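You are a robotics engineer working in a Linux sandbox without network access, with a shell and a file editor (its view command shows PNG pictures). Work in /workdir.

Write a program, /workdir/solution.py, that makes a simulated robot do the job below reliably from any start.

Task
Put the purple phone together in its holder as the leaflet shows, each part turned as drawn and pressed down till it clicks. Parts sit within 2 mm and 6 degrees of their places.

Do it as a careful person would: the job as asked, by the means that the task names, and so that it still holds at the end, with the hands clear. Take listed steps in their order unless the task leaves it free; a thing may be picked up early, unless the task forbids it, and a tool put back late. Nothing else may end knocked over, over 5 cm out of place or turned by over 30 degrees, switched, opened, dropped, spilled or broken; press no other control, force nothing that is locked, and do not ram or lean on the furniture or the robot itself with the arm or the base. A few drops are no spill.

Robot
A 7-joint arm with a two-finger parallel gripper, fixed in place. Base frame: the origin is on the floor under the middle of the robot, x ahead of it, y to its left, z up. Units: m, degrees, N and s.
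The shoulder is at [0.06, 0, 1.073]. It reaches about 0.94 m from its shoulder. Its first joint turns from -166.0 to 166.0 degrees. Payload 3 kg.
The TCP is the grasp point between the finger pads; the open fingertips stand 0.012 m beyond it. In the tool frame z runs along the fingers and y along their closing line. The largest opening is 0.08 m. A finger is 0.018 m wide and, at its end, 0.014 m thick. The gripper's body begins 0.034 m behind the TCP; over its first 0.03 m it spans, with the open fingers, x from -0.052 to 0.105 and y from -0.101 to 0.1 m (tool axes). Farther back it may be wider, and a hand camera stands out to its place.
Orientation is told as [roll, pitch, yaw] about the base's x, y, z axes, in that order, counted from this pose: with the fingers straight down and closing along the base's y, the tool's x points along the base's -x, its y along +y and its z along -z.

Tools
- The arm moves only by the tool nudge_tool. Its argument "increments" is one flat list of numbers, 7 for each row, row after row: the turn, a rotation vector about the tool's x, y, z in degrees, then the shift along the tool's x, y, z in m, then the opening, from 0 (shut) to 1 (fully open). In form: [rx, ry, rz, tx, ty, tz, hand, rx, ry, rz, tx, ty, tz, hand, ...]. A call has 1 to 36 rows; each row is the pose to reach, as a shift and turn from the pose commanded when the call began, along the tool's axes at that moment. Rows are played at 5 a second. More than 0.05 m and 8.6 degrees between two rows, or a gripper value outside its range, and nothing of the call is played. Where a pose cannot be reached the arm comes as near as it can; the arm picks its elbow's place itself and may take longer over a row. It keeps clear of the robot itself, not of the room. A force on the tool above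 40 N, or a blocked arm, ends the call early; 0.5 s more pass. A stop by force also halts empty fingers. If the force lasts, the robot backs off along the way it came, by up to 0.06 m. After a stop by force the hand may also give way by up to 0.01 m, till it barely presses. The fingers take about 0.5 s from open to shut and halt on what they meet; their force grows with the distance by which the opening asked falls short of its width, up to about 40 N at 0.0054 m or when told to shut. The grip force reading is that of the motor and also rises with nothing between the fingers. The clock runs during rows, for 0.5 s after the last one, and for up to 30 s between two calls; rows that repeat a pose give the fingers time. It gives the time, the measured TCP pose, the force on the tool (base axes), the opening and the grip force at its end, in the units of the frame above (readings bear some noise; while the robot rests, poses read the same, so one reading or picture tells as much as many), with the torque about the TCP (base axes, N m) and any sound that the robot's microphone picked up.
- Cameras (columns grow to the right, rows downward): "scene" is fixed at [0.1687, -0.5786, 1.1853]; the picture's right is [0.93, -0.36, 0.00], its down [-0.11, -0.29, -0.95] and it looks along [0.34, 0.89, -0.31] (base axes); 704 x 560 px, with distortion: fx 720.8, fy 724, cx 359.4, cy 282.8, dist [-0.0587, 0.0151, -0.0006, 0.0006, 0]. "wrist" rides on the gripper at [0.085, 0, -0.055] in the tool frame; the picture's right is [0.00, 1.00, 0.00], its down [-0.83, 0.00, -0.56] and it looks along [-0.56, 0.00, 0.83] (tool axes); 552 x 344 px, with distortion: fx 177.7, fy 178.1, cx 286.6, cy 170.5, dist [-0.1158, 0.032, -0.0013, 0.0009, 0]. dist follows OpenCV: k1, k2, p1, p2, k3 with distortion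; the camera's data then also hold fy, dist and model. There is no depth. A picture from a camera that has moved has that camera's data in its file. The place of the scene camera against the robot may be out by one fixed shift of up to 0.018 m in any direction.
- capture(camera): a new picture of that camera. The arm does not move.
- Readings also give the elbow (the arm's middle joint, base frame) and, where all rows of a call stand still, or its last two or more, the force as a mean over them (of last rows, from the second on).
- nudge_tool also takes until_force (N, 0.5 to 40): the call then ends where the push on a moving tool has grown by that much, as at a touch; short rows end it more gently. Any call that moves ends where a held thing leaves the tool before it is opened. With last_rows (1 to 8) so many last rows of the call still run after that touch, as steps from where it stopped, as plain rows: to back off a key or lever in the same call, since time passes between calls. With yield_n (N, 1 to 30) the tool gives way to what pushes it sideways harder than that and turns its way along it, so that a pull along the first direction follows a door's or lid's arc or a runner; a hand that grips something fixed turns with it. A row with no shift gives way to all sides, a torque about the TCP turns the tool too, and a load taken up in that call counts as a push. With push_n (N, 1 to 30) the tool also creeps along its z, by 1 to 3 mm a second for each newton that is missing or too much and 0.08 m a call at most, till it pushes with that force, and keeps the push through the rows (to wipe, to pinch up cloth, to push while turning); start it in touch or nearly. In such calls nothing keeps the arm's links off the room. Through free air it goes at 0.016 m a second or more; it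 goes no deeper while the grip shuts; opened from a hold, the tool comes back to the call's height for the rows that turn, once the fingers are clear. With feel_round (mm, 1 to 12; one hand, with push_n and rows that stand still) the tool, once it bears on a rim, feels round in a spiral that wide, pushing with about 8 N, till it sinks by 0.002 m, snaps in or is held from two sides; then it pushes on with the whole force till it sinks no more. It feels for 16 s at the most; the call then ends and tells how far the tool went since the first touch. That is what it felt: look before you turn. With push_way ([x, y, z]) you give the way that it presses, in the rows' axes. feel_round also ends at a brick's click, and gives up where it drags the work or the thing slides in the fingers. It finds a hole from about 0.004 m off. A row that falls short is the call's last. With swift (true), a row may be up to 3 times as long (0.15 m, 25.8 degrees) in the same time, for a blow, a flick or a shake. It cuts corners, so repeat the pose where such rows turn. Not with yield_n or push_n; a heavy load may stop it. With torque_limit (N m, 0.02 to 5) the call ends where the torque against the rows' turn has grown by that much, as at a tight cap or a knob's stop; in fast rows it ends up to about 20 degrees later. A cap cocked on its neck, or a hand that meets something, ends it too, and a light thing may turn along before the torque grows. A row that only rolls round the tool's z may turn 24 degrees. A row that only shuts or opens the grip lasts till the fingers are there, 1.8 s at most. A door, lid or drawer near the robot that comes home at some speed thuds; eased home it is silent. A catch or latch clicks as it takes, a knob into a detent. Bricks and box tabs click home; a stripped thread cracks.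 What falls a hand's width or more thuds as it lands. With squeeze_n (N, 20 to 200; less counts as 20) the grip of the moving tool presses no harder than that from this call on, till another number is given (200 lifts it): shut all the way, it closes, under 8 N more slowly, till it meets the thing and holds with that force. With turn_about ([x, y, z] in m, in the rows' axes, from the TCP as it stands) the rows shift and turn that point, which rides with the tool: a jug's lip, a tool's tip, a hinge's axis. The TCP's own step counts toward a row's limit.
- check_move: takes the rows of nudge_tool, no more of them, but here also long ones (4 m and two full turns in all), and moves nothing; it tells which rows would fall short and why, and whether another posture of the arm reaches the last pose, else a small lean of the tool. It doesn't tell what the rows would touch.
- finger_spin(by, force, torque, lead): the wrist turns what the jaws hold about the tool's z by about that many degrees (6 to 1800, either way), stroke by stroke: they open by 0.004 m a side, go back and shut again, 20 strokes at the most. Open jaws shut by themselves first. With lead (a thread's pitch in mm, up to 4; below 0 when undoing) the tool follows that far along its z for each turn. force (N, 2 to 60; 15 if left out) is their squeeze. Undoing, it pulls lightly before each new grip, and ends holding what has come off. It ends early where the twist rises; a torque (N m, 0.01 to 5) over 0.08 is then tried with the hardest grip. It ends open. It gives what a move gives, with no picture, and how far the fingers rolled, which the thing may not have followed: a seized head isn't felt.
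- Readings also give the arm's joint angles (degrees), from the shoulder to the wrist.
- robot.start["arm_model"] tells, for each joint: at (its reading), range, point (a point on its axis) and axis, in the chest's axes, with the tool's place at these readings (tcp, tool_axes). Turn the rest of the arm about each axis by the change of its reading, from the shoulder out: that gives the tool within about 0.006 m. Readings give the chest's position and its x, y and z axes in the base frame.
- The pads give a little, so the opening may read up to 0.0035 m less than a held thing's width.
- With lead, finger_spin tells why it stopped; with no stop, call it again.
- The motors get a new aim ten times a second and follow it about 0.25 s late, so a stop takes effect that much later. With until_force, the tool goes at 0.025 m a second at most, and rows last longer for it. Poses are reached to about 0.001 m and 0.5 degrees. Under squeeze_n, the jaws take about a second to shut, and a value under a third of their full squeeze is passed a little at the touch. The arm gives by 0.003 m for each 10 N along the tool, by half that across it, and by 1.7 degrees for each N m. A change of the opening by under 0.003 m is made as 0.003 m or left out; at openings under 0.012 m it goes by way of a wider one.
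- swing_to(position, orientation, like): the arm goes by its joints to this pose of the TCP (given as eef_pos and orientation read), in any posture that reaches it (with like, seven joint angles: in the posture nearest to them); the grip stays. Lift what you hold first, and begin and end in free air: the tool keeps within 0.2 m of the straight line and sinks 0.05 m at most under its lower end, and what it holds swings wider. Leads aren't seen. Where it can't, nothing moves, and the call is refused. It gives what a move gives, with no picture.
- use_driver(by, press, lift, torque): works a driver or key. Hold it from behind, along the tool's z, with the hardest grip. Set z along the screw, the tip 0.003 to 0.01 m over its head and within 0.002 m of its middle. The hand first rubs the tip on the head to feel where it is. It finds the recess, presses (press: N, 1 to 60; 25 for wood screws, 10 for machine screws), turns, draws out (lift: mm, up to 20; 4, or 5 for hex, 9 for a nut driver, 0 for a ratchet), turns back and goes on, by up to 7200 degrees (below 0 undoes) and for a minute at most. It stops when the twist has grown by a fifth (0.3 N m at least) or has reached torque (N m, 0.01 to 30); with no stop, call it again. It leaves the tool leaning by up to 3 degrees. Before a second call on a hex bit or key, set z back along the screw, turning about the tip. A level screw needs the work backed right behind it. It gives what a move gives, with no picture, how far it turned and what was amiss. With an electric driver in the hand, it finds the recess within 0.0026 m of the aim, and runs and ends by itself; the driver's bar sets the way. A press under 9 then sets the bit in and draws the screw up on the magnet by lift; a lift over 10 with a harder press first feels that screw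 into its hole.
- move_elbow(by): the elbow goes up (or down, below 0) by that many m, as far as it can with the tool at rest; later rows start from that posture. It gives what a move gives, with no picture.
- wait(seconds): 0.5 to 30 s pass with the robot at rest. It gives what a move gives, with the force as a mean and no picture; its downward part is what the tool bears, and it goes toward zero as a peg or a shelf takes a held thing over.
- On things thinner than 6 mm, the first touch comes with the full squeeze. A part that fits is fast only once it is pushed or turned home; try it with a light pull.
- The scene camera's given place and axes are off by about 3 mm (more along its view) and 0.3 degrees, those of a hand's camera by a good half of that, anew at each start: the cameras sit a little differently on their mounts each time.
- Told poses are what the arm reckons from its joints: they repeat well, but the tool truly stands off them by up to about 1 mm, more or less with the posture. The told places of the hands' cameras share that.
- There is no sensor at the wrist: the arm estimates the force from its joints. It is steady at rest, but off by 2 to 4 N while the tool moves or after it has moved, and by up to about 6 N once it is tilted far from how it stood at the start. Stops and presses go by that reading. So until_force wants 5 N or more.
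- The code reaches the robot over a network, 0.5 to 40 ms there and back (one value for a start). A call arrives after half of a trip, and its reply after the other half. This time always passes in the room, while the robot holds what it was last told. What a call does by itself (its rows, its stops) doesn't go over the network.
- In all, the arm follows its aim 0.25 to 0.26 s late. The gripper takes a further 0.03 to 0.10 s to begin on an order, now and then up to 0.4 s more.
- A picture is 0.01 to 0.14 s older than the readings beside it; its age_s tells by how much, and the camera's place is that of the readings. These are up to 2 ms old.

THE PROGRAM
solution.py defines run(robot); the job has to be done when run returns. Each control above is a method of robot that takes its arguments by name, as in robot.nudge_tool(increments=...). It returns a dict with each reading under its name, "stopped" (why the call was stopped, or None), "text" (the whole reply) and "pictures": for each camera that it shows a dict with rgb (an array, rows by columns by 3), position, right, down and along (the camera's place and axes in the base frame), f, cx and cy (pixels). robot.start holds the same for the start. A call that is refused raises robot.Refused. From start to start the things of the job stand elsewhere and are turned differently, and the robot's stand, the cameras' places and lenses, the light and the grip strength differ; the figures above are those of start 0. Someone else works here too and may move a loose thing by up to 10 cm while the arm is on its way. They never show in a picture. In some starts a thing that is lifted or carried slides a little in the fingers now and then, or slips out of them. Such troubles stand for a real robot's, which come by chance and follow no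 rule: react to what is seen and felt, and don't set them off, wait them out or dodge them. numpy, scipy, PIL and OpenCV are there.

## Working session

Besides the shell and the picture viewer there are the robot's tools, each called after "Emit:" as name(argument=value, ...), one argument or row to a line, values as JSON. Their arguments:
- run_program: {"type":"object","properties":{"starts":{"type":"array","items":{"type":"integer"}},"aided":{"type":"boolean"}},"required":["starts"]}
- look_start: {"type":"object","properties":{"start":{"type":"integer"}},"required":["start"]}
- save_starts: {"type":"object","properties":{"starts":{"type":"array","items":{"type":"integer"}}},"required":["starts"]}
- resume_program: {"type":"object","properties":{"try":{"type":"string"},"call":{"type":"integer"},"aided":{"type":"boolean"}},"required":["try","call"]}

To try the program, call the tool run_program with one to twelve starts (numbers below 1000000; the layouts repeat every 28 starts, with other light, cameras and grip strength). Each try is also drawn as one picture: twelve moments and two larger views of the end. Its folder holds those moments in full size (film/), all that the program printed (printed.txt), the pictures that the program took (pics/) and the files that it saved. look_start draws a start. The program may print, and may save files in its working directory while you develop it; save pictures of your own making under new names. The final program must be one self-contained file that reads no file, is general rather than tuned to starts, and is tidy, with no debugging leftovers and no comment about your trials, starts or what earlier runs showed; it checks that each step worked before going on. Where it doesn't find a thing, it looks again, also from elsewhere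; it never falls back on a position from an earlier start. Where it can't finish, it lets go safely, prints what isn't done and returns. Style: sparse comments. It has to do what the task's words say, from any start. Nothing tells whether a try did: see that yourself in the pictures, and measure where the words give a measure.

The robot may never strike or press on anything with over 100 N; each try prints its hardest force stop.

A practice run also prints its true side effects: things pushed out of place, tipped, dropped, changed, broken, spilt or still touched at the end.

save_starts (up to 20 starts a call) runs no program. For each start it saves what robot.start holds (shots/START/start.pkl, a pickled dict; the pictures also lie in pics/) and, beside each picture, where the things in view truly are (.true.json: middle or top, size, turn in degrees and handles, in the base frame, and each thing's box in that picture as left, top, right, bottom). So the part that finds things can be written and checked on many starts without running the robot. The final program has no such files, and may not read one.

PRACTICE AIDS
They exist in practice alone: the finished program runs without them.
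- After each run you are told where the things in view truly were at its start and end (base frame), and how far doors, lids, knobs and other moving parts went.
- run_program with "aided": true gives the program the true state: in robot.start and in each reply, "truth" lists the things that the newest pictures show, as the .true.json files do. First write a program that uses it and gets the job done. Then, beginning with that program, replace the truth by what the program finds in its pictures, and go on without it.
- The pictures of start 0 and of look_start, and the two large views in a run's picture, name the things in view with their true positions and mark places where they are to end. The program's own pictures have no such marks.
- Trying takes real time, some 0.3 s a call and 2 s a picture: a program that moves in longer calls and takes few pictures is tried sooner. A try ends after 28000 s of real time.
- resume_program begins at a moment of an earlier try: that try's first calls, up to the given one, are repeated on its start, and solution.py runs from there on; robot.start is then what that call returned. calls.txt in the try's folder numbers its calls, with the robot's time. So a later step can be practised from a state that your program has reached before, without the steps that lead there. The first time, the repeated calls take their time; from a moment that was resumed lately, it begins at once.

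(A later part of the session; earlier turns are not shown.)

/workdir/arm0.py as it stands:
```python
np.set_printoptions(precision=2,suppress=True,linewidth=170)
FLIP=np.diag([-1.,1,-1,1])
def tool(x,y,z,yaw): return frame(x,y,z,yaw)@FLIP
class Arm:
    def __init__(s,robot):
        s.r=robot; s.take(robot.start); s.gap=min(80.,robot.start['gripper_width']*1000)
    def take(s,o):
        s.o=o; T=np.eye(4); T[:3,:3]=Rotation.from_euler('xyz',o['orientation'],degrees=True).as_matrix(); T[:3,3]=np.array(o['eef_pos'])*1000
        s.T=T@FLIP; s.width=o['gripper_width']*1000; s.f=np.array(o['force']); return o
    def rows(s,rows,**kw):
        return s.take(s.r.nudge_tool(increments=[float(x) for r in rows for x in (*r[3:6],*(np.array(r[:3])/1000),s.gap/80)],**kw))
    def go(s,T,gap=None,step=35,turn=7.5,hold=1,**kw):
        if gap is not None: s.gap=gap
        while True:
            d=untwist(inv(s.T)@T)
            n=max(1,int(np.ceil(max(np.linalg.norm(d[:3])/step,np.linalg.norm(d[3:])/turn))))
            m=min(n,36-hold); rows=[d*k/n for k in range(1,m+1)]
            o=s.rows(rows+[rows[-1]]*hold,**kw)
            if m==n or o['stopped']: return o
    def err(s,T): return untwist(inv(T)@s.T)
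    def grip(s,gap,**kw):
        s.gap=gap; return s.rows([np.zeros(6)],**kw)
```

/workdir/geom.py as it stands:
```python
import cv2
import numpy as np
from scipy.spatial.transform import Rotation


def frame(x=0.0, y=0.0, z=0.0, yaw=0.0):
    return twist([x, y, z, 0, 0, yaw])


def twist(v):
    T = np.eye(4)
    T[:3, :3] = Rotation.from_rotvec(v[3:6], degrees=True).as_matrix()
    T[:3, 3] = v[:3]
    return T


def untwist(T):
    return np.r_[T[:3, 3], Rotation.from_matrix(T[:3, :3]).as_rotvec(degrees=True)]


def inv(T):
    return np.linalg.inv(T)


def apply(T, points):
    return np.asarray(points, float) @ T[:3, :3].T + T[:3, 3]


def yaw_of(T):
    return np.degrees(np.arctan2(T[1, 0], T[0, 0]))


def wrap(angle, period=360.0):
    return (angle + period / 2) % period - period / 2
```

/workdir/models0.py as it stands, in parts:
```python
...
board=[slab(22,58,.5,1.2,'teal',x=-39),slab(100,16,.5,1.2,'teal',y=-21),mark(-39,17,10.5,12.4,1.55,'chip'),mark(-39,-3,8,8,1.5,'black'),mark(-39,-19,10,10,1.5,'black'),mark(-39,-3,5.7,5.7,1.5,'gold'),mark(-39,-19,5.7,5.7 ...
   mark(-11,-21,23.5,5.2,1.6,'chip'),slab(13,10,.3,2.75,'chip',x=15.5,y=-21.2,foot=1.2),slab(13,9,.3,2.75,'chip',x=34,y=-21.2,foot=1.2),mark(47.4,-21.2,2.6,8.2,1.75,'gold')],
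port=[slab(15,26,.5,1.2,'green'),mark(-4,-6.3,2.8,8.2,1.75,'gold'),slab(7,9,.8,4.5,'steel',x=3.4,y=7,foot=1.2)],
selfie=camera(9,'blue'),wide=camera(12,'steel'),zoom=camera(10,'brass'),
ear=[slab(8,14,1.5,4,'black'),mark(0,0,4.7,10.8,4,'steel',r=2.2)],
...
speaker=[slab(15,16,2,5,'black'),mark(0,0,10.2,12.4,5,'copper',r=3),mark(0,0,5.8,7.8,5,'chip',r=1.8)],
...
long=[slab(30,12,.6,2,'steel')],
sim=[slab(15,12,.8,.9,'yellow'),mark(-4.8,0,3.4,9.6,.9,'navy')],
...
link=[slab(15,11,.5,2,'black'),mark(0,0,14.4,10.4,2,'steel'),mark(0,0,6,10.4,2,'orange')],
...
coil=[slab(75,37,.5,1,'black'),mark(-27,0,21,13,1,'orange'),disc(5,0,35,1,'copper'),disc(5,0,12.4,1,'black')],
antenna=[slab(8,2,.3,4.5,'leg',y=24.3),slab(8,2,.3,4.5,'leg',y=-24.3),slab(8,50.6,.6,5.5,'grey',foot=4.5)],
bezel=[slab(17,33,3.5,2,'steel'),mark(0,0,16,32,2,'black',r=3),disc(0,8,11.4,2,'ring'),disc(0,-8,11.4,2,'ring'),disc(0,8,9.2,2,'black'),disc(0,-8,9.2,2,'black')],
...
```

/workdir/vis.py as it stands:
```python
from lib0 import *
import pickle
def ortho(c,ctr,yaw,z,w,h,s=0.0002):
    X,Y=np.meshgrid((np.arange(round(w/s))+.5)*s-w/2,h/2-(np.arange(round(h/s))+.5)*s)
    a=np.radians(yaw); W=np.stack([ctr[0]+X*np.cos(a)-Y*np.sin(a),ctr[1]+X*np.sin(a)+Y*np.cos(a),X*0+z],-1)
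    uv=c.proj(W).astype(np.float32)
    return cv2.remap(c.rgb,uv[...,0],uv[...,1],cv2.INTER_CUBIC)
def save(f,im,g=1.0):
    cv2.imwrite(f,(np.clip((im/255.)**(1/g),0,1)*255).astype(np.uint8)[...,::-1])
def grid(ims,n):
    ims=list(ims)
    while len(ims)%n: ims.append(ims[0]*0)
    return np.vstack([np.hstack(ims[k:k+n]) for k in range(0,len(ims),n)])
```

Emit:
run_program(
  starts=[1],
)

```text
start 1: the program ran to its end; ended at 75 s after 79 calls; force stops 0; side effects: none; picture: runs/007_start1/film.png
truly, at the start (base frame, m): phone chassis middle [0.473, 0.525, 0.755], turned -95.0 degrees; logic board middle [0.567, 0.516, 0.753], turned -95.0 degrees; port board middle [0.652, 0.129, 0.753], turned -86.0 degrees; selfie camera middle [0.656, 0.076, 0.753], turned -86.0 degrees; ear speaker middle [0.66, 0.022, 0.753], turned -86.0 degrees; headphone module middle [0.665, -0.032, 0.753], turned -86.0 degrees; speaker block middle [0.602, 0.126, 0.754], turned -86.0 degrees; coin motor middle [0.606, 0.072, 0.753], turned -86.0 degrees; wide camera middle [0.611, 0.018, 0.753], turned -86.0 degrees; zoom camera middle [0.615, -0.036, 0.753], turned -86.0 degrees; square shield middle [0.55, 0.121, 0.752], turned -86.0 degrees; long shield middle [0.555, 0.068, 0.752], turned -86.0 degrees; micro sim middle [0.559, 0.014, 0.751], turned -86.0 degrees; memory card middle [0.563, -0.04, 0.751], turned -86.0 degrees; link board middle [0.499, 0.117, 0.752], turned -86.0 degrees; pouch battery middle [0.716, 0.107, 0.753], turned -86.0 degrees
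truly, at the end (base frame, m): phone chassis middle [0.473, 0.525, 0.755], turned -95.0 degrees; logic board middle [0.567, 0.516, 0.753], turned -95.0 degrees; port board middle [0.652, 0.129, 0.753], turned -86.0 degrees; selfie camera middle [0.656, 0.076, 0.753], turned -86.0 degrees; ear speaker middle [0.66, 0.022, 0.753], turned -86.0 degrees; headphone module middle [0.665, -0.032, 0.753], turned -86.0 degrees; speaker block middle [0.602, 0.126, 0.754], turned -86.0 degrees; coin motor middle [0.606, 0.072, 0.753], turned -86.0 degrees; wide camera middle [0.611, 0.018, 0.753], turned -86.0 degrees; zoom camera middle [0.615, -0.036, 0.753], turned -86.0 degrees; square shield middle [0.55, 0.121, 0.752], turned -86.0 degrees; long shield middle [0.555, 0.068, 0.752], turned -86.0 degrees; micro sim middle [0.559, 0.014, 0.751], turned -86.0 degrees; memory card middle [0.563, -0.04, 0.751], turned -86.0 degrees; link board middle [0.499, 0.117, 0.752], turned -86.0 degrees; pouch battery middle [0.716, 0.107, 0.753], turned -86.0 degrees
.36 -0.23  0.1   0.   -0.1   0.2 ] [ 0.   0.  -1.1]
clock: 45.6
eef_pos: [0.6341, 0.2796, 0.7834]
orientation: [0.0, -0.1, -0.2]
force: [0.1, 0.0, -1.1]
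mean force: [0.07, -0.02, -1.02]
ft_torque: [0.04, -0.09, -0.12]
gripper_width: 0.0
grip_force: 22.9
joint angles: [22.2, 40.1, 3.8, 105.8, -4.4, 34.1, 29.1]
elbow: [0.305, 0.1062, 1.2622]
joints allow a turn about the tool's z of: [120.0, -270.0]
chest position: [-0.0, -0.0, 1.0732]
chest axes: [[1.0, 0.0, 0.0], [0.0, 1.0, 0.0], [0.0, 0.0, 1.0]]
[-0.13 -0.06  0.2  -0.2  -0.    0.  ] [-0.4  0.6 -0.5]
clock: 52.6
eef_pos: [0.6244, 0.3098, 0.7658]
orientation: [-0.2, -0.3, -90.0]
force: [-0.9, 0.5, -0.5]
ft_torque: [0.09, -0.17, 0.0]
gripper_width: 0.0
grip_force: 23.6
joint angles: [41.6, 44.1, -13.2, 103.0, 15.9, 34.9, 108.9]
elbow: [0.2799, 0.1701, 1.2439]
joints allow a turn about the tool's z of: [30.0, -360.0]
chest position: [-0.0, -0.0, 1.0732]
chest axes: [[1.0, 0.0, 0.0], [0.0, 1.0, 0.0], [0.0, 0.0, 1.0]]
stopped in row 12: the force on the tool changed by as much as was asked; the commanded pose now lies on the row's line, as far along as the tool got [ 0.07 -0.06  3.8   0.2  -0.3   0.  ]
[ 0.07  0.04  3.8   0.1  -0.2   0.  ] [-1.4  0.   2.1] None
[ 0.07  0.04  3.8   0.1  -0.2   0.  ] [-2.5 -0.6  4. ] None
[ 0.07  0.04  3.8   0.1  -0.1   0.  ] [-3.5 -0.9  6.2] None
[ 0.07  0.04  3.8   0.1  -0.1   0.  ] [-4.3 -1.6  8.2] None
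[ 0.07  0.04  3.8   0.1  -0.1   0.  ] [-5.2 -2.2 10.3] None
[ 0.07  0.04  3.8   0.1  -0.1   0.  ] [-4.3 -1.6  8.4] None
[ 0.07  0.04  3.8   0.1  -0.1   0.  ] [-3.3 -1.1  6.1] None
[ 0.07  0.04  3.8   0.1  -0.2   0.  ] [-2.3 -0.5  4.1] None
[ 0.07  0.04  3.8   0.1  -0.2   0.  ] [-1.5 -0.1  2.1] None
[ 0.07 -0.06  3.8   0.2  -0.3   0.  ] [-1.2  0.2 -0.3] None
[ 0.07  0.14  2.4   0.2  -0.3   0.  ] [-0.4  0.6 -1.7] None
[ 0.07 -0.06  1.5   0.2  -0.3   0.  ] [-0.2  1.3 -1.6] None
clock: 68.4
eef_pos: [0.6246, 0.31, 0.7658]
orientation: [-0.1, 0.0, -90.0]
force: [-7.1, -3.1, 16.3]
mean force: [-6.33, -2.65, 14.13]
ft_torque: [-0.08, 0.03, -0.08]
gripper_width: 0.0
grip_force: 24.1
joint angles: [41.4, 44.2, -13.0, 103.0, 16.0, 34.7, 108.7]
elbow: [0.2809, 0.17, 1.2441]
joints allow a turn about the tool's z of: [30.0, -360.0]
chest position: [-0.0005, -0.0003, 1.0732]
chest axes: [[1.0, 0.0, 0.0005], [0.0, 1.0, 0.0003], [-0.0005, -0.0003, 1.0]] [0.27 0.14 3.8  0.1  0.   0.  ]
[-0.23  0.04  7.9   0.   -0.1   0.  ]
0 0.0 23.6
10 10.0 0.0
20 20.0 0.1
40 40.0 0.1
60 60.0 0.0
80 80.0 0.1
```

```bash
cd /workdir; cat runs/007_start1/printed.txt
```

```text
[28.8, 35.0, 0.1, 105.6, 0.0, 39.6, 118.7]
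go [-0.53  0.34 -0.1   0.1  -0.   -0.1 ] [ 0.3  0.5 -0.8]
  fix [ 0.37 -0.36 -0.5   0.1  -0.   -0.1 ] [-0.5  1.1 -0.3]
  fix [-0.53  0.34  0.7  -0.3   0.3   0.4 ] [-0.2  0.4 -0.1]
  fix [-0.13  0.24 -0.5  -0.2  -0.4  -0.1 ] [-0.4 -0.1 -0.2]
  fix [ 0.17 -0.26  0.3   0.1  -0.   -0.1 ] [0.1 0.4 0.5]
  wait [ 0.17 -0.16  0.3   0.1  -0.   -0.1 ] [0.1 0.2 0.5]
go [ 0.17 -0.66  0.4   0.1  -0.   -0.1 ] [ 0.6  0.4 -0.8]
  fix [-0.03  0.64 -0.7   0.1   0.1  -0.1 ] [-0.1 -0.4 -0.6]
  fix [ 0.07  0.24 -0.4   0.1   0.    0.4 ] [ 0.1  0.3 -0.5]
  fix [-0.43 -0.26  0.6   0.2  -0.   -0.1 ] [-0.4  0.7 -0.6]
  fix [ 0.67 -0.26  0.   -0.3   0.   -0.1 ] [-0.6  1.  -1.1]
  wait [ 0.67 -0.26  0.2  -0.3   0.   -0.1 ] [-0.3  1.  -1. ]
go [-0.24 -0.93 -0.1   0.   -0.1   0.2 ] [-1.2  2.1 -0.4]
  fix [ 0.36 -0.03  0.1  -0.   -0.1  -0.3 ] [-1.1  0.7 -0.6]
  fix [-0.34  0.37 -0.1   0.   -0.1   0.3 ] [-1.1  0.8 -1. ]
  fix [-0.54  0.37 -0.4   0.3   0.3  -0.3 ] [-0.7  1.1 -1.9]
  fix [ 0.46 -0.33  0.9   0.   -0.1   0.2 ] [ 0.5  0.9 -0.9]
  wait [ 0.26 -0.23  0.1   0.   -0.1   0.2 ] [ 0.   0.8 -1.4]
tiny steps
0 1 [ 0.26 -0.23  0.1   0.   -0.1   0.2 ]
0 1 [ 0.26 -0.23  0.1   0.   -0.1   0.2 ]
0 1 [ 0.26 -0.23  0.1   0.   -0.1   0.2 ]
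0 1 [ 0.76 -0.53  0.1   0.   -0.1   0.2 ]
0 -1 [ 1.06 -0.63  0.5   0.   -0.1   0.2 ]
0 -1 [ 1.06 -0.63  0.4   0.   -0.1   0.2 ]
0 -1 [ 1.06 -0.63  0.4   0.   -0.1   0.2 ]
0 -1 [ 1.06 -0.63  0.4   0.   -0.1   0.2 ]
1 1 [ 0.26 -0.13  0.4   0.   -0.1   0.2 ]
1 1 [ 0.26 -0.13  0.4   0.   -0.1   0.2 ]
1 1 [ 0.26 -0.13  0.4   0.   -0.1   0.2 ]
1 1 [ 0.26 -0.13  0.4   0.   -0.1   0.2 ]
1 -1 [ 0.26 -0.13  0.4   0.   -0.1   0.2 ]
1 -1 [ 0.26 -0.13  0.4   0.   -0.1   0.2 ]
1 -1 [ 0.26 -0.13  0.4   0.   -0.1   0.2 ]
1 -1 [ 0.26 -0.13  0.4   0.   -0.1   0.2 ]
2 1 [ 0.26 -0.13  0.4   0.   -0.1   0.2 ]
2 1 [ 0.26 -0.13  0.4   0.   -0.1   0.2 ]
2 1 [ 0.26 -0.13  0.4   0.   -0.1   0.2 ]
2 1 [ 0.16  0.17  1.2   0.   -0.1   0.2 ]
2 -1 [ 0.16  0.07  1.2   0.   -0.1   0.2 ]
2 -1 [ 0.16  0.07  1.2   0.   -0.1   0.2 ]
2 -1 [ 0.16 -0.03  0.2   0.   -0.1   0.2 ]
2 -1 [ 0.16 -0.03  0.2   0.   -0.1   0.2 ]
descents
5 [ 0.16 -0.03  5.2   0.   -0.1   0.2 ] [ 0.   1.5 -0.3]
5 [-0.04  0.07 10.6   0.   -0.1   0.2 ] [ 0.   0.1 -0.2]
-10 [ 0.66 -0.33  0.3   0.   -0.1   0.2 ] [-0.2  1.  -2.3]
5 [ 0.86 -0.43  5.    0.   -0.1   0.2 ] [ 0.3  0.4 -0.1]
5 [ 0.36 -0.13 10.3   0.    0.    0.2 ] [ 0.6 -0.7  0.6]
-10 [ 0.36 -0.23  0.1   0.   -0.1   0.2 ] [ 0.   0.  -1.1]
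clock: 45.6
eef_pos: [0.6341, 0.2796, 0.7834]
orientation: [0.0, -0.1, -0.2]
force: [0.1, 0.0, -1.1]
mean force: [0.07, -0.02, -1.02]
ft_torque: [0.04, -0.09, -0.12]
gripper_width: 0.0
grip_force: 22.9
joint angles: [22.2, 40.1, 3.8, 105.8, -4.4, 34.1, 29.1]
elbow: [0.305, 0.1062, 1.2622]
joints allow a turn about the tool's z of: [120.0, -270.0]
chest position: [-0.0, -0.0, 1.0732]
chest axes: [[1.0, 0.0, 0.0], [0.0, 1.0, 0.0], [0.0, 0.0, 1.0]]
[-0.13 -0.06  0.2  -0.2  -0.    0.  ] [-0.4  0.6 -0.5]
clock: 52.6
eef_pos: [0.6244, 0.3098, 0.7658]
orientation: [-0.2, -0.3, -90.0]
force: [-0.9, 0.5, -0.5]
ft_torque: [0.09, -0.17, 0.0]
gripper_width: 0.0
grip_force: 23.6
joint angles: [41.6, 44.1, -13.2, 103.0, 15.9, 34.9, 108.9]
elbow: [0.2799, 0.1701, 1.2439]
joints allow a turn about the tool's z of: [30.0, -360.0]
chest position: [-0.0, -0.0, 1.0732]
chest axes: [[1.0, 0.0, 0.0], [0.0, 1.0, 0.0], [0.0, 0.0, 1.0]]
stopped in row 12: the force on the tool changed by as much as was asked; the commanded pose now lies on the row's line, as far along as the tool got [ 0.07 -0.06  3.8   0.2  -0.3   0.  ]
[ 0.07  0.04  3.8   0.1  -0.2   0.  ] [-1.4  0.   2.1] None
[ 0.07  0.04  3.8   0.1  -0.2   0.  ] [-2.5 -0.6  4. ] None
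[ 0.07  0.04  3.8   0.1  -0.1   0.  ] [-3.5 -0.9  6.2] None
[ 0.07  0.04  3.8   0.1  -0.1   0.  ] [-4.3 -1.6  8.2] None
[ 0.07  0.04  3.8   0.1  -0.1   0.  ] [-5.2 -2.2 10.3] None
[ 0.07  0.04  3.8   0.1  -0.1   0.  ] [-4.3 -1.6  8.4] None
[ 0.07  0.04  3.8   0.1  -0.1   0.  ] [-3.3 -1.1  6.1] None
[ 0.07  0.04  3.8   0.1  -0.2   0.  ] [-2.3 -0.5  4.1] None
[ 0.07  0.04  3.8   0.1  -0.2   0.  ] [-1.5 -0.1  2.1] None
[ 0.07 -0.06  3.8   0.2  -0.3   0.  ] [-1.2  0.2 -0.3] None
[ 0.07  0.14  2.4   0.2  -0.3   0.  ] [-0.4  0.6 -1.7] None
[ 0.07 -0.06  1.5   0.2  -0.3   0.  ] [-0.2  1.3 -1.6] None
clock: 68.4
eef_pos: [0.6246, 0.31, 0.7658]
orientation: [-0.1, 0.0, -90.0]
force: [-7.1, -3.1, 16.3]
mean force: [-6.33, -2.65, 14.13]
ft_torque: [-0.08, 0.03, -0.08]
gripper_width: 0.0
grip_force: 24.1
joint angles: [41.4, 44.2, -13.0, 103.0, 16.0, 34.7, 108.7]
elbow: [0.2809, 0.17, 1.2441]
joints allow a turn about the tool's z of: [30.0, -360.0]
chest position: [-0.0005, -0.0003, 1.0732]
chest axes: [[1.0, 0.0, 0.0005], [0.0, 1.0, 0.0003], [-0.0005, -0.0003, 1.0]] [0.27 0.14 3.8  0.1  0.   0.  ]
[-0.23  0.04  7.9   0.   -0.1   0.  ]
0 0.0 23.6
10 10.0 0.0
20 20.0 0.1
40 40.0 0.1
60 60.0 0.0
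80 80.0 0.1
```

```bash
cd /workdir; cat > ex6.py <<'EOF'
def run(robot):
    a=Arm(robot); C=[a.T.copy()]
    def play(Ts,**kw):
        a.rows([untwist(inv(C[0])@T) for T in Ts],**kw); C[0]=Ts[-1]
    def line(T,step=30):
        d=untwist(inv(C[0])@T); n=max(1,int(np.ceil(max(np.linalg.norm(d[:3])/step,np.linalg.norm(d[3:])/7.5))))
        return [C[0]@twist(d*k/n) for k in range(1,n+1)]
    H=frame(624.46,309.73,753.6,-90)
    play(line(H@tool(0,0,80,0)))
    rng=np.random.default_rng(0)
    def dith(T,n,A,rot,per):
        out=[]
        for k in range(n):
            s=A*(1-k/n); ph=2*np.pi*k/per
            out.append(T@twist([s*np.cos(ph),s*np.cos(ph),s*np.cos(ph),rot*s*np.cos(ph),0,rot*s*np.cos(ph)]))
        return out+[T]
    modes={'plain':lambda T:[], 'hold3':lambda T:[T]*3,'hold8':lambda T:[T]*8,'d2':lambda T:dith(T,12,2.0,0.5,2),'d4':lambda T:dith(T,20,1.5,0.5,4),
      'slow':lambda T:None,'vslow':lambda T:None}
    for name,f in modes.items():
        E=[]
        for i in range(8):
            T=H@tool(rng.uniform(-50,50),rng.uniform(-25,25),30,rng.choice([0,10,20]))
            play(line(T@frame(z=-15)))
            if name=='slow': play(line(T,1.5)+[T])
            elif name=='vslow': play(line(T,0.5)+[T])
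            else: play(line(T,5)+f(T))
            e=a.err(T); E.append(e)
        E=np.array(E); print(name,'mean',E.mean(0),'sd',E.std(0)); print(E[:,:3].T)
EOF
cat geom.py arm0.py ex6.py > solution.py
```

```text
(no output)
```

Emit:
run_program(
  starts=[1],
)

```text
start 1: the program ran to its end; ended at 252 s after 113 calls; force stops 0; side effects: none; picture: runs/008_start1/film.png
truly, at the start (base frame, m): phone chassis middle [0.473, 0.525, 0.755], turned -95.0 degrees; logic board middle [0.567, 0.516, 0.753], turned -95.0 degrees; port board middle [0.652, 0.129, 0.753], turned -86.0 degrees; selfie camera middle [0.656, 0.076, 0.753], turned -86.0 degrees; ear speaker middle [0.66, 0.022, 0.753], turned -86.0 degrees; headphone module middle [0.665, -0.032, 0.753], turned -86.0 degrees; speaker block middle [0.602, 0.126, 0.754], turned -86.0 degrees; coin motor middle [0.606, 0.072, 0.753], turned -86.0 degrees; wide camera middle [0.611, 0.018, 0.753], turned -86.0 degrees; zoom camera middle [0.615, -0.036, 0.753], turned -86.0 degrees; square shield middle [0.55, 0.121, 0.752], turned -86.0 degrees; long shield middle [0.555, 0.068, 0.752], turned -86.0 degrees; micro sim middle [0.559, 0.014, 0.751], turned -86.0 degrees; memory card middle [0.563, -0.04, 0.751], turned -86.0 degrees; link board middle [0.499, 0.117, 0.752], turned -86.0 degrees; pouch battery middle [0.716, 0.107, 0.753], turned -86.0 degrees
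truly, at the end (base frame, m): phone chassis middle [0.473, 0.525, 0.755], turned -95.0 degrees; logic board middle [0.567, 0.516, 0.753], turned -95.0 degrees; port board middle [0.652, 0.129, 0.753], turned -86.0 degrees; speaker block middle [0.602, 0.126, 0.754], turned -86.0 degrees; coin motor middle [0.606, 0.072, 0.753], turned -86.0 degrees; wide camera middle [0.611, 0.018, 0.753], turned -86.0 degrees; zoom camera middle [0.615, -0.036, 0.753], turned -86.0 degrees; square shield middle [0.55, 0.121, 0.752], turned -86.0 degrees; long shield middle [0.555, 0.068, 0.752], turned -86.0 degrees; micro sim middle [0.559, 0.014, 0.751], turned -86.0 degrees; memory card middle [0.563, -0.04, 0.751], turned -86.0 degrees; link board middle [0.499, 0.117, 0.752], turned -86.0 degrees; pouch battery middle [0.716, 0.107, 0.753], turned -86.0 degrees; antenna cover middle [0.503, 0.064, 0.754], turned 4.0 degrees; back shell middle [0.663, 0.507, 0.754], turned -95.0 degrees; camera bezel middle [0.507, 0.01, 0.752], turned 4.0 degrees
plain mean [ 0.27 -0.18  0.29  0.04 -0.    0.03] sd [0.35 0.22 0.23 0.07 0.07 0.08]
[[ 0.27 -0.58  0.24  0.3   0.4   0.67  0.34  0.5 ]
 [-0.05 -0.42 -0.22 -0.44 -0.23 -0.01  0.28 -0.31]
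 [-0.2   0.5   0.2   0.1   0.4   0.4   0.5   0.4 ]]
hold3 mean [0.27 0.   0.08 0.01 0.13 0.05] sd [0.14 0.33 0.27 0.06 0.04 0.07]
[[ 0.3   0.36  0.14  0.24  0.19  0.52  0.36  0.02]
 [-0.27  0.74  0.03 -0.   -0.47 -0.03 -0.14  0.17]
 [ 0.    0.3  -0.5   0.3   0.2   0.2  -0.2   0.3 ]]
hold8 mean [ 0.56 -0.06 -0.05  0.06  0.09 -0.08] sd [0.26 0.24 0.17 0.1  0.03 0.04]
[[ 0.57  1.09  0.7   0.63  0.08  0.5   0.43  0.5 ]
 [ 0.26 -0.05 -0.19 -0.29  0.32 -0.42 -0.03 -0.1 ]
 [-0.2  -0.1  -0.3  -0.1  -0.1   0.2   0.    0.2 ]]
d2 mean [ 0.42 -0.11  0.06  0.01 -0.06 -0.01] sd [0.24 0.22 0.19 0.13 0.07 0.08]
[[ 0.28  0.7   0.61  0.19  0.45  0.09  0.24  0.77]
 [-0.1   0.01  0.29 -0.29 -0.35 -0.34 -0.23  0.11]
 [-0.1  -0.2   0.2  -0.1   0.4   0.    0.1   0.2 ]]
d4 mean [ 0.44 -0.14  0.25  0.14  0.04  0.06] sd [0.25 0.33 0.24 0.11 0.1  0.13]
[[ 0.12  0.64  0.57  0.07  0.81  0.23  0.45  0.62]
 [-0.42  0.12 -0.34 -0.3   0.45 -0.52 -0.32  0.25]
 [ 0.2  -0.1   0.5   0.4   0.5   0.5   0.    0.  ]]
slow mean [ 0.34 -0.08  0.3   0.13  0.1   0.04] sd [0.15 0.29 0.22 0.07 0.07 0.15]
[[ 0.17  0.61  0.26  0.37  0.15  0.3   0.35  0.5 ]
 [-0.55  0.15  0.1  -0.36  0.19  0.26 -0.02 -0.39]
 [ 0.3   0.3   0.5  -0.1   0.2   0.3   0.7   0.2 ]]
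vslow mean [ 0.2  -0.14  0.21  0.14  0.15  0.04] sd [0.25 0.24 0.17 0.15 0.05 0.05]
[[ 0.59  0.43  0.34 -0.07 -0.09  0.33  0.15 -0.1 ]
 [ 0.14  0.26 -0.57 -0.18 -0.1  -0.28 -0.23 -0.15]
 [ 0.2   0.3   0.5   0.3  -0.1   0.3   0.1   0.1 ]]
```

```bash
cd /workdir; head -12 runs/008_start1/printed.txt
```

```text
plain mean [ 0.27 -0.18  0.29  0.04 -0.    0.03] sd [0.35 0.22 0.23 0.07 0.07 0.08]
[[ 0.27 -0.58  0.24  0.3   0.4   0.67  0.34  0.5 ]
 [-0.05 -0.42 -0.22 -0.44 -0.23 -0.01  0.28 -0.31]
 [-0.2   0.5   0.2   0.1   0.4   0.4   0.5   0.4 ]]
hold3 mean [0.27 0.   0.08 0.01 0.13 0.05] sd [0.14 0.33 0.27 0.06 0.04 0.07]
[[ 0.3   0.36  0.14  0.24  0.19  0.52  0.36  0.02]
 [-0.27  0.74  0.03 -0.   -0.47 -0.03 -0.14  0.17]
 [ 0.    0.3  -0.5   0.3   0.2   0.2  -0.2   0.3 ]]
hold8 mean [ 0.56 -0.06 -0.05  0.06  0.09 -0.08] sd [0.26 0.24 0.17 0.1  0.03 0.04]
[[ 0.57  1.09  0.7   0.63  0.08  0.5   0.43  0.5 ]
 [ 0.26 -0.05 -0.19 -0.29  0.32 -0.42 -0.03 -0.1 ]
 [-0.2  -0.1  -0.3  -0.1  -0.1   0.2   0.    0.2 ]]
```

```bash
cd /workdir
cat > arm1.py <<'EOF'
import pickle
np.set_printoptions(precision=2,suppress=True,linewidth=170)
FLIP=np.diag([-1.,1,-1,1])
def tool(x,y,z,yaw): return frame(x,y,z,yaw)@FLIP
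def up(T,h): return frame(z=h)@T
class Arm:
    def __init__(s,robot):
        s.r=robot; s.take(robot.start); s.gap=min(80.,robot.start['gripper_width']*1000); s.C=s.T.copy(); s.pics=[]
    def take(s,o):
        s.o=o; T=np.eye(4); T[:3,:3]=Rotation.from_euler('xyz',o['orientation'],degrees=True).as_matrix(); T[:3,3]=np.array(o['eef_pos'])*1000
        s.T=T@FLIP; s.width=o['gripper_width']*1000; s.f=np.array(o.get('mean force',o['force']))
        extra=[l for l in o['text'].split('\n') if l.split(':')[0] not in ('clock','eef_pos','orientation','force','mean force','ft_torque','gripper_width','grip_force','joint angles','elbow','chest position','chest axes') and not l.startswith(('joints allow','stopped in row'))]
        if extra: print('    >>',extra,[k for k in o if 'sound' in k or 'hear' in k])
        return o
    def play(s,Ts,free=True,**kw):
        rows=[untwist(inv(s.C)@T) for T in Ts]
        o=s.take(s.r.nudge_tool(increments=[float(x) for r in rows for x in (*r[3:6],*(r[:3]/1000),s.gap/80)],**kw))
        if o['stopped']:
            d=Ts[-1][:3,3]-s.C[:3,3]; k=np.clip((s.T[:3,3]-s.C[:3,3])@d/(d@d+1e-9),0,1); s.C=s.C@twist(rows[-1]*k)
        else:
            s.C=Ts[-1]
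            e=untwist(inv(s.C)@s.T)
            if free: s.C=s.C@twist(e*(0.3 if np.abs(e).max()<1.5 else 1))
        return o
    def go(s,T,gap=None,step=35,hold=1,**kw):
        if gap is not None: s.gap=gap
        while True:
            d=untwist(inv(s.C)@T)
            n=max(1,int(np.ceil(max(np.linalg.norm(d[:3])/step,np.linalg.norm(d[3:])/7.5))))
            m=min(n,36-hold); Ts=[s.C@twist(d*k/n) for k in range(1,m+1)]
            o=s.play(Ts+[Ts[-1]]*hold,**kw)
            if m==n or o['stopped']: return o
    def fine(s,T,tol=0.3,n=6,**kw):
        for i in range(n):
            s.go(T,hold=2,**kw)
            if np.abs(s.err(T)[:3]).max()<tol: break
    def err(s,T): return untwist(inv(T)@s.T)
    def grip(s,gap,**kw):
        s.gap=gap; return s.play([s.C],free=False,**kw)
    def shot(s,tag):
        c=s.r.capture(camera='wrist'); s.pics.append((tag,c['pictures']['wrist'],s.T.copy(),s.width)); pickle.dump(s.pics,open('pics.pkl','wb')); return c
H=frame(624.46,309.73,753.8,-90)
SMAT=frame(611.98,45.2,751,-85.5)
SM=dict(battery=(-54,108),coil=(54,108),port=(-81,46),selfie=(-27,46),ear=(27,46),headphone=(81,46),speaker=(-81,-4),coin=(-27,-4),wide=(27,-4),zoom=(81,-4),square=(-81,-56),long=(-27,-56),sim=(27,-56),memory=(81,-56),link=(-81,-108),antenna=(-27,-108),bezel=(27,-108))
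REST={k:SMAT@frame(x,y,0,90 if k in('antenna','bezel') else 0) for k,(x,y) in SM.items()}
REST.update(chassis=frame(472.96,525.18,751,-95.43),board=frame(566.46,516.31,751,-95.4),shell=frame(661.84,507,751,-95.45))
# seat x,y,z, height, grip x,y,yaw,width,tip
J=dict(chassis=(0,0,0,4, 0,0,180,66,-1.5),port=(57.5,-14.7,1.8,1.3, 0,0,90,15,0),board=(-4,0,1.8,1.3, -11,-21,180,16,0),
 headphone=(-61.5,15.75,1.8,4, 0,0,90,10,2.3),ear=(-61.5,0,1.8,4, 0,0,90,8,2.3),selfie=(-61.5,-16,1.8,4, 0,0,90,9,1.5),
 coin=(57.5,23.6,1.8,4, 0,0,90,9,2),speaker=(57.9,8.2,1.8,5, 0,0,90,15,2.5),
 square=(-43,17,3.1,2.1, 0,0,180,19,0.8),zoom=(-43,-3,3.1,4, 0,0,90,10,1.5),wide=(-43,-19,3.1,4, 0,0,90,12,1.5),
 memory=(30,-21,4.6,.7, 0,0,180,11,-0.2),sim=(11.5,-21,4.6,.7, 0,0,180,12,-0.2),long=(-15,-21,3.1,2.1, 0,0,180,12,0.8),link=(48.5,-21,3.3,2.3, 0,0,90,15,1),
 battery=(9,8.85,1.8,4, 0,0,180,37.6,1),antenna=(-61.5,0,1.8,5.7, 0,0,90,8,3),coil=(9,8.85,5.8,.9, 0,0,180,37.6,-0.2),shell=(0,0,4,4.8, 0,0,180,66,1),bezel=(-43,-11,8.8,2.1, 0,0,90,17,0.8))
def pick(a,k,T=None,squeeze=20):
    sx,sy,sz,h,gx,gy,yaw,w,tip=J[k]; G=tool(gx,gy,tip+12,yaw); T=(REST[k] if T is None else T)@G
    a.go(up(a.C,max(0,800-a.C[2,3]))); a.go(up(T,35),gap=min(80,w+8)); a.fine(T,step=10)
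    a.grip(0,squeeze_n=squeeze); a.play([a.C]*3,free=False); G=inv(REST[k])@a.T
    print(k,'gripped',a.width,a.o['grip_force'],a.err(T),a.f)
    a.go(up(T,35),step=10); print('  lifted',a.width,a.o['stopped'],a.o['joint angles']); a.shot(k+' lifted')
def push(a,T,top=20,dz=1.5):
    f0=a.f0
    for i in range(14):
        f=a.f-f0; print('   z',round(a.T[2,3]-12-H[2,3],2),'xy',a.err(T)[:2],'f',f,'w',a.width)
        if f[2]>top or 'click' in a.o['text']: break
        a.play([frame(*(f[:2]*0.08+f[2]*0*f[:2]),-dz)@a.C]*3,free=False)
def place(a,k,top=20):
    sx,sy,sz,h,gx,gy,yaw,w,tip=J[k]; T=H@frame(sx,sy,sz)@tool(gx,gy,tip+12,yaw)
    a.go(up(T,35)); a.fine(up(T,7),step=10); a.f0=a.f; a.shot(k+' hover')
    a.go(up(T,-2),step=0.6,until_force=5,free=False); print(k,'touch',a.err(T),a.o['stopped'] and 'stop','seat tip z',sz+tip)
    push(a,T,top)
    a.go(up(T,a.T[2,3]-T[2,3]+0.0),free=False,hold=0)
    a.grip(min(80,a.width+5)); a.go(up(T,30),step=10); a.shot(k+' placed')
def press(a,x,y,yaw,z,top=20):
    T=H@tool(x,y,z+12,yaw); a.go(up(T,20),gap=0); a.fine(up(T,4),step=10); a.f0=a.f
    a.go(up(T,-2),step=0.6,until_force=5,free=False); print('press',x,y,z)
    push(a,T,top); a.go(up(T,30),step=10,free=False); a.shot('pressed')
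EOF
cat > ex7.py <<'EOF'
def run(robot):
    a=Arm(robot)
    for k in ('chassis','port','board'):
        pick(a,k); place(a,k,top=25 if k=='chassis' else 12)
EOF
cat geom.py arm1.py ex7.py > solution.py
```

```text
(no output)
```

Emit:
run_program(
  starts=[1],
)

```text
start 1: the program ran to its end; ended at 98 s after 82 calls; force stops 0; side effects: none; picture: runs/009_start1/film.png
truly, at the start (base frame, m): phone chassis middle [0.473, 0.525, 0.755], turned -95.0 degrees; logic board middle [0.567, 0.516, 0.753], turned -95.0 degrees; port board middle [0.652, 0.129, 0.753], turned -86.0 degrees; selfie camera middle [0.656, 0.076, 0.753], turned -86.0 degrees; ear speaker middle [0.66, 0.022, 0.753], turned -86.0 degrees; headphone module middle [0.665, -0.032, 0.753], turned -86.0 degrees; speaker block middle [0.602, 0.126, 0.754], turned -86.0 degrees; coin motor middle [0.606, 0.072, 0.753], turned -86.0 degrees; wide camera middle [0.611, 0.018, 0.753], turned -86.0 degrees; zoom camera middle [0.615, -0.036, 0.753], turned -86.0 degrees; square shield middle [0.55, 0.121, 0.752], turned -86.0 degrees; long shield middle [0.555, 0.068, 0.752], turned -86.0 degrees; micro sim middle [0.559, 0.014, 0.751], turned -86.0 degrees; memory card middle [0.563, -0.04, 0.751], turned -86.0 degrees; link board middle [0.499, 0.117, 0.752], turned -86.0 degrees; pouch battery middle [0.716, 0.107, 0.753], turned -86.0 degrees
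truly, at the end (base frame, m): phone chassis middle [0.625, 0.31, 0.758], turned -90.0 degrees; logic board middle [0.624, 0.314, 0.759], turned -91.0 degrees; port board middle [0.61, 0.252, 0.76], turned -91.0 degrees; square shield middle [0.55, 0.121, 0.752], turned -86.0 degrees; long shield middle [0.555, 0.068, 0.752], turned -86.0 degrees; micro sim middle [0.559, 0.014, 0.751], turned -86.0 degrees; memory card middle [0.563, -0.04, 0.751], turned -86.0 degrees; link board middle [0.499, 0.117, 0.752], turned -86.0 degrees; antenna cover middle [0.503, 0.064, 0.754], turned 4.0 degrees; back shell middle [0.663, 0.507, 0.754], turned -95.0 degrees; camera bezel middle [0.507, 0.01, 0.752], turned 4.0 degrees; large parts rest middle [0.565, 0.517, 0.748], turned -95.0 degrees; small parts rest middle [0.612, 0.045, 0.748], turned -86.0 degrees; phone leaflet middle [0.902, 0.228, 0.873], turned -94.0 degrees; port cover middle [0.685, 0.7, 0.754], turned 0.0 degrees; power bank top middle [0.6, 0.728, 0.756], turned -90.0 degrees
chassis gripped 65.5 18.1 [ 0.13 -0.55 -0.2  -0.2  -0.2   0.07] [-0.18  0.61  0.17]
  lifted 65.5 None [31.5, 45.5, 22.4, 97.7, -23.9, 41.5, -18.5]
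chassis touch [-0.17 -0.14 -0.5   0.    0.   -0.3 ] stop seat tip z -1.5
   z -1.0 xy [-0.17 -0.14] f [-0.22  0.19  2.22] w 65.5
   z -1.1 xy [-0.27 -0.14] f [-0.69  0.01  4.31] w 65.5
   z -1.1 xy [-0.27 -0.24] f [-2.06 -0.79  8.95] w 65.5
   z -1.2 xy [-0.27 -0.14] f [0.06 0.67 9.91] w 65.5
   z -1.7 xy [-0.27 -0.24] f [-0.9  -0.06 13.22] w 65.5
   z -2.0 xy [-0.27 -0.24] f [-2.68 -0.9  16.2 ] w 65.5
   z -2.1 xy [-0.27 -0.24] f [-3.97 -1.61 18.51] w 65.5
   z -2.0 xy [-0.37 -0.14] f [-3.9  -3.27 20.31] w 65.5
   z -2.2 xy [-0.37 -0.24] f [-3.99 -1.22 23.22] w 65.60000000000001
   z -2.3 xy [-0.47 -0.24] f [-3.68 -3.   25.92] w 65.5
port gripped 14.200000000000001 16.3 [ 0.16  0.25 -0.2   0.1   0.2  -0.1 ] [-0.36  0.22  0.09]
  lifted 14.200000000000001 None [8.2, 34.3, 4.1, 114.0, -4.5, 32.1, 10.7]
port touch [-0.84 -0.03 -5.9   0.1   0.    0.  ] stop seat tip z 1.8
   z 7.7 xy [-0.84 -0.03] f [-0.29  0.73  1.05] w 14.200000000000001
   z 7.7 xy [-0.24  1.07] f [0.11 0.23 3.2 ] w 14.200000000000001
   z 7.6 xy [-0.64  1.07] f [-0.23  0.33  6.94] w 14.200000000000001
   z 7.6 xy [-1.04  0.97] f [-0.14  0.07  7.91] w 14.200000000000001
   z 7.6 xy [-0.84  1.67] f [ 0.02 -0.49 12.16] w 14.200000000000001
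board gripped 15.100000000000001 17.4 [-0.04  0.29 -0.1   0.   -0.3   0.2 ] [-0.14  0.61 -0.25]
  lifted 15.100000000000001 None [30.9, 52.9, 20.9, 82.7, -22.2, 48.2, -25.5]
board touch [-0.87  0.26 -6.    0.   -0.1   0.3 ] stop seat tip z 1.8
   z 7.8 xy [-0.87  0.26] f [-0.41  0.23  0.3 ] w 15.100000000000001
   z 7.7 xy [-0.87  0.16] f [-0.42 -0.01  2.32] w 15.100000000000001
   z 7.5 xy [-0.97  0.06] f [-1.95 -1.05  6.72] w 15.100000000000001
   z 7.5 xy [-0.97  0.06] f [-0.75 -0.16  7.98] w 15.100000000000001
   z 7.3 xy [-0.87 -0.04] f [-2.52 -1.36 11.88] w 15.100000000000001
   z 7.3 xy [-0.87 -0.14] f [-3.56 -2.09 14.32] w 15.100000000000001
```

```bash
cd /workdir; cat runs/009_start1/printed.txt
```

```text
chassis gripped 65.5 18.1 [ 0.13 -0.55 -0.2  -0.2  -0.2   0.07] [-0.18  0.61  0.17]
  lifted 65.5 None [31.5, 45.5, 22.4, 97.7, -23.9, 41.5, -18.5]
chassis touch [-0.17 -0.14 -0.5   0.    0.   -0.3 ] stop seat tip z -1.5
   z -1.0 xy [-0.17 -0.14] f [-0.22  0.19  2.22] w 65.5
   z -1.1 xy [-0.27 -0.14] f [-0.69  0.01  4.31] w 65.5
   z -1.1 xy [-0.27 -0.24] f [-2.06 -0.79  8.95] w 65.5
   z -1.2 xy [-0.27 -0.14] f [0.06 0.67 9.91] w 65.5
   z -1.7 xy [-0.27 -0.24] f [-0.9  -0.06 13.22] w 65.5
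   z -2.0 xy [-0.27 -0.24] f [-2.68 -0.9  16.2 ] w 65.5
   z -2.1 xy [-0.27 -0.24] f [-3.97 -1.61 18.51] w 65.5
   z -2.0 xy [-0.37 -0.14] f [-3.9  -3.27 20.31] w 65.5
   z -2.2 xy [-0.37 -0.24] f [-3.99 -1.22 23.22] w 65.60000000000001
   z -2.3 xy [-0.47 -0.24] f [-3.68 -3.   25.92] w 65.5
port gripped 14.200000000000001 16.3 [ 0.16  0.25 -0.2   0.1   0.2  -0.1 ] [-0.36  0.22  0.09]
  lifted 14.200000000000001 None [8.2, 34.3, 4.1, 114.0, -4.5, 32.1, 10.7]
port touch [-0.84 -0.03 -5.9   0.1   0.    0.  ] stop seat tip z 1.8
   z 7.7 xy [-0.84 -0.03] f [-0.29  0.73  1.05] w 14.200000000000001
   z 7.7 xy [-0.24  1.07] f [0.11 0.23 3.2 ] w 14.200000000000001
   z 7.6 xy [-0.64  1.07] f [-0.23  0.33  6.94] w 14.200000000000001
   z 7.6 xy [-1.04  0.97] f [-0.14  0.07  7.91] w 14.200000000000001
   z 7.6 xy [-0.84  1.67] f [ 0.02 -0.49 12.16] w 14.200000000000001
board gripped 15.100000000000001 17.4 [-0.04  0.29 -0.1   0.   -0.3   0.2 ] [-0.14  0.61 -0.25]
  lifted 15.100000000000001 None [30.9, 52.9, 20.9, 82.7, -22.2, 48.2, -25.5]
board touch [-0.87  0.26 -6.    0.   -0.1   0.3 ] stop seat tip z 1.8
   z 7.8 xy [-0.87  0.26] f [-0.41  0.23  0.3 ] w 15.100000000000001
   z 7.7 xy [-0.87  0.16] f [-0.42 -0.01  2.32] w 15.100000000000001
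   z 7.5 xy [-0.97  0.06] f [-1.95 -1.05  6.72] w 15.100000000000001
   z 7.5 xy [-0.97  0.06] f [-0.75 -0.16  7.98] w 15.100000000000001
   z 7.3 xy [-0.87 -0.04] f [-2.52 -1.36 11.88] w 15.100000000000001
   z 7.3 xy [-0.87 -0.14] f [-3.56 -2.09 14.32] w 15.100000000000001
```

```bash
cd /workdir
python3 -c "
from vis import *
P=pickle.load(open('runs/009_start1/pics.pkl','rb'))
print([p[0] for p in P])
def big(i,x0=130,x1=440,y0=120,y1=300,f=2): return cv2.resize(P[i][1]['rgb'][y0:y1,x0:x1],None,fx=f,fy=f,interpolation=cv2.INTER_CUBIC)
save('tmp/a.png',grid([big(i) for i in range(9)],3),1.4)
"; cat runs/009_start1/calls.txt | sed -n 1,30p
```

```text
['chassis lifted', 'chassis hover', 'chassis placed', 'port lifted', 'port hover', 'port placed', 'board lifted', 'board hover', 'board placed']
1 0.9 s nudge_tool
2 5.6 s nudge_tool
3 7.3 s nudge_tool
4 8.4 s nudge_tool
5 9.6 s nudge_tool
6 10.7 s nudge_tool
7 11.8 s nudge_tool
8 12.9 s nudge_tool
9 14.0 s nudge_tool
10 15.1 s nudge_tool
11 16.6 s nudge_tool
12 16.6 s capture
13 18.9 s nudge_tool
14 20.4 s nudge_tool
15 20.4 s capture
16 23.9 s nudge_tool
17 25.1 s nudge_tool
18 26.1 s nudge_tool
19 27.3 s nudge_tool
20 28.4 s nudge_tool
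21 29.5 s nudge_tool
22 30.6 s nudge_tool
23 31.7 s nudge_tool
24 32.8 s nudge_tool
25 33.9 s nudge_tool
26 34.6 s nudge_tool
27 35.8 s nudge_tool
28 37.3 s nudge_tool
29 37.3 s capture
30 38.2 s nudge_tool
```

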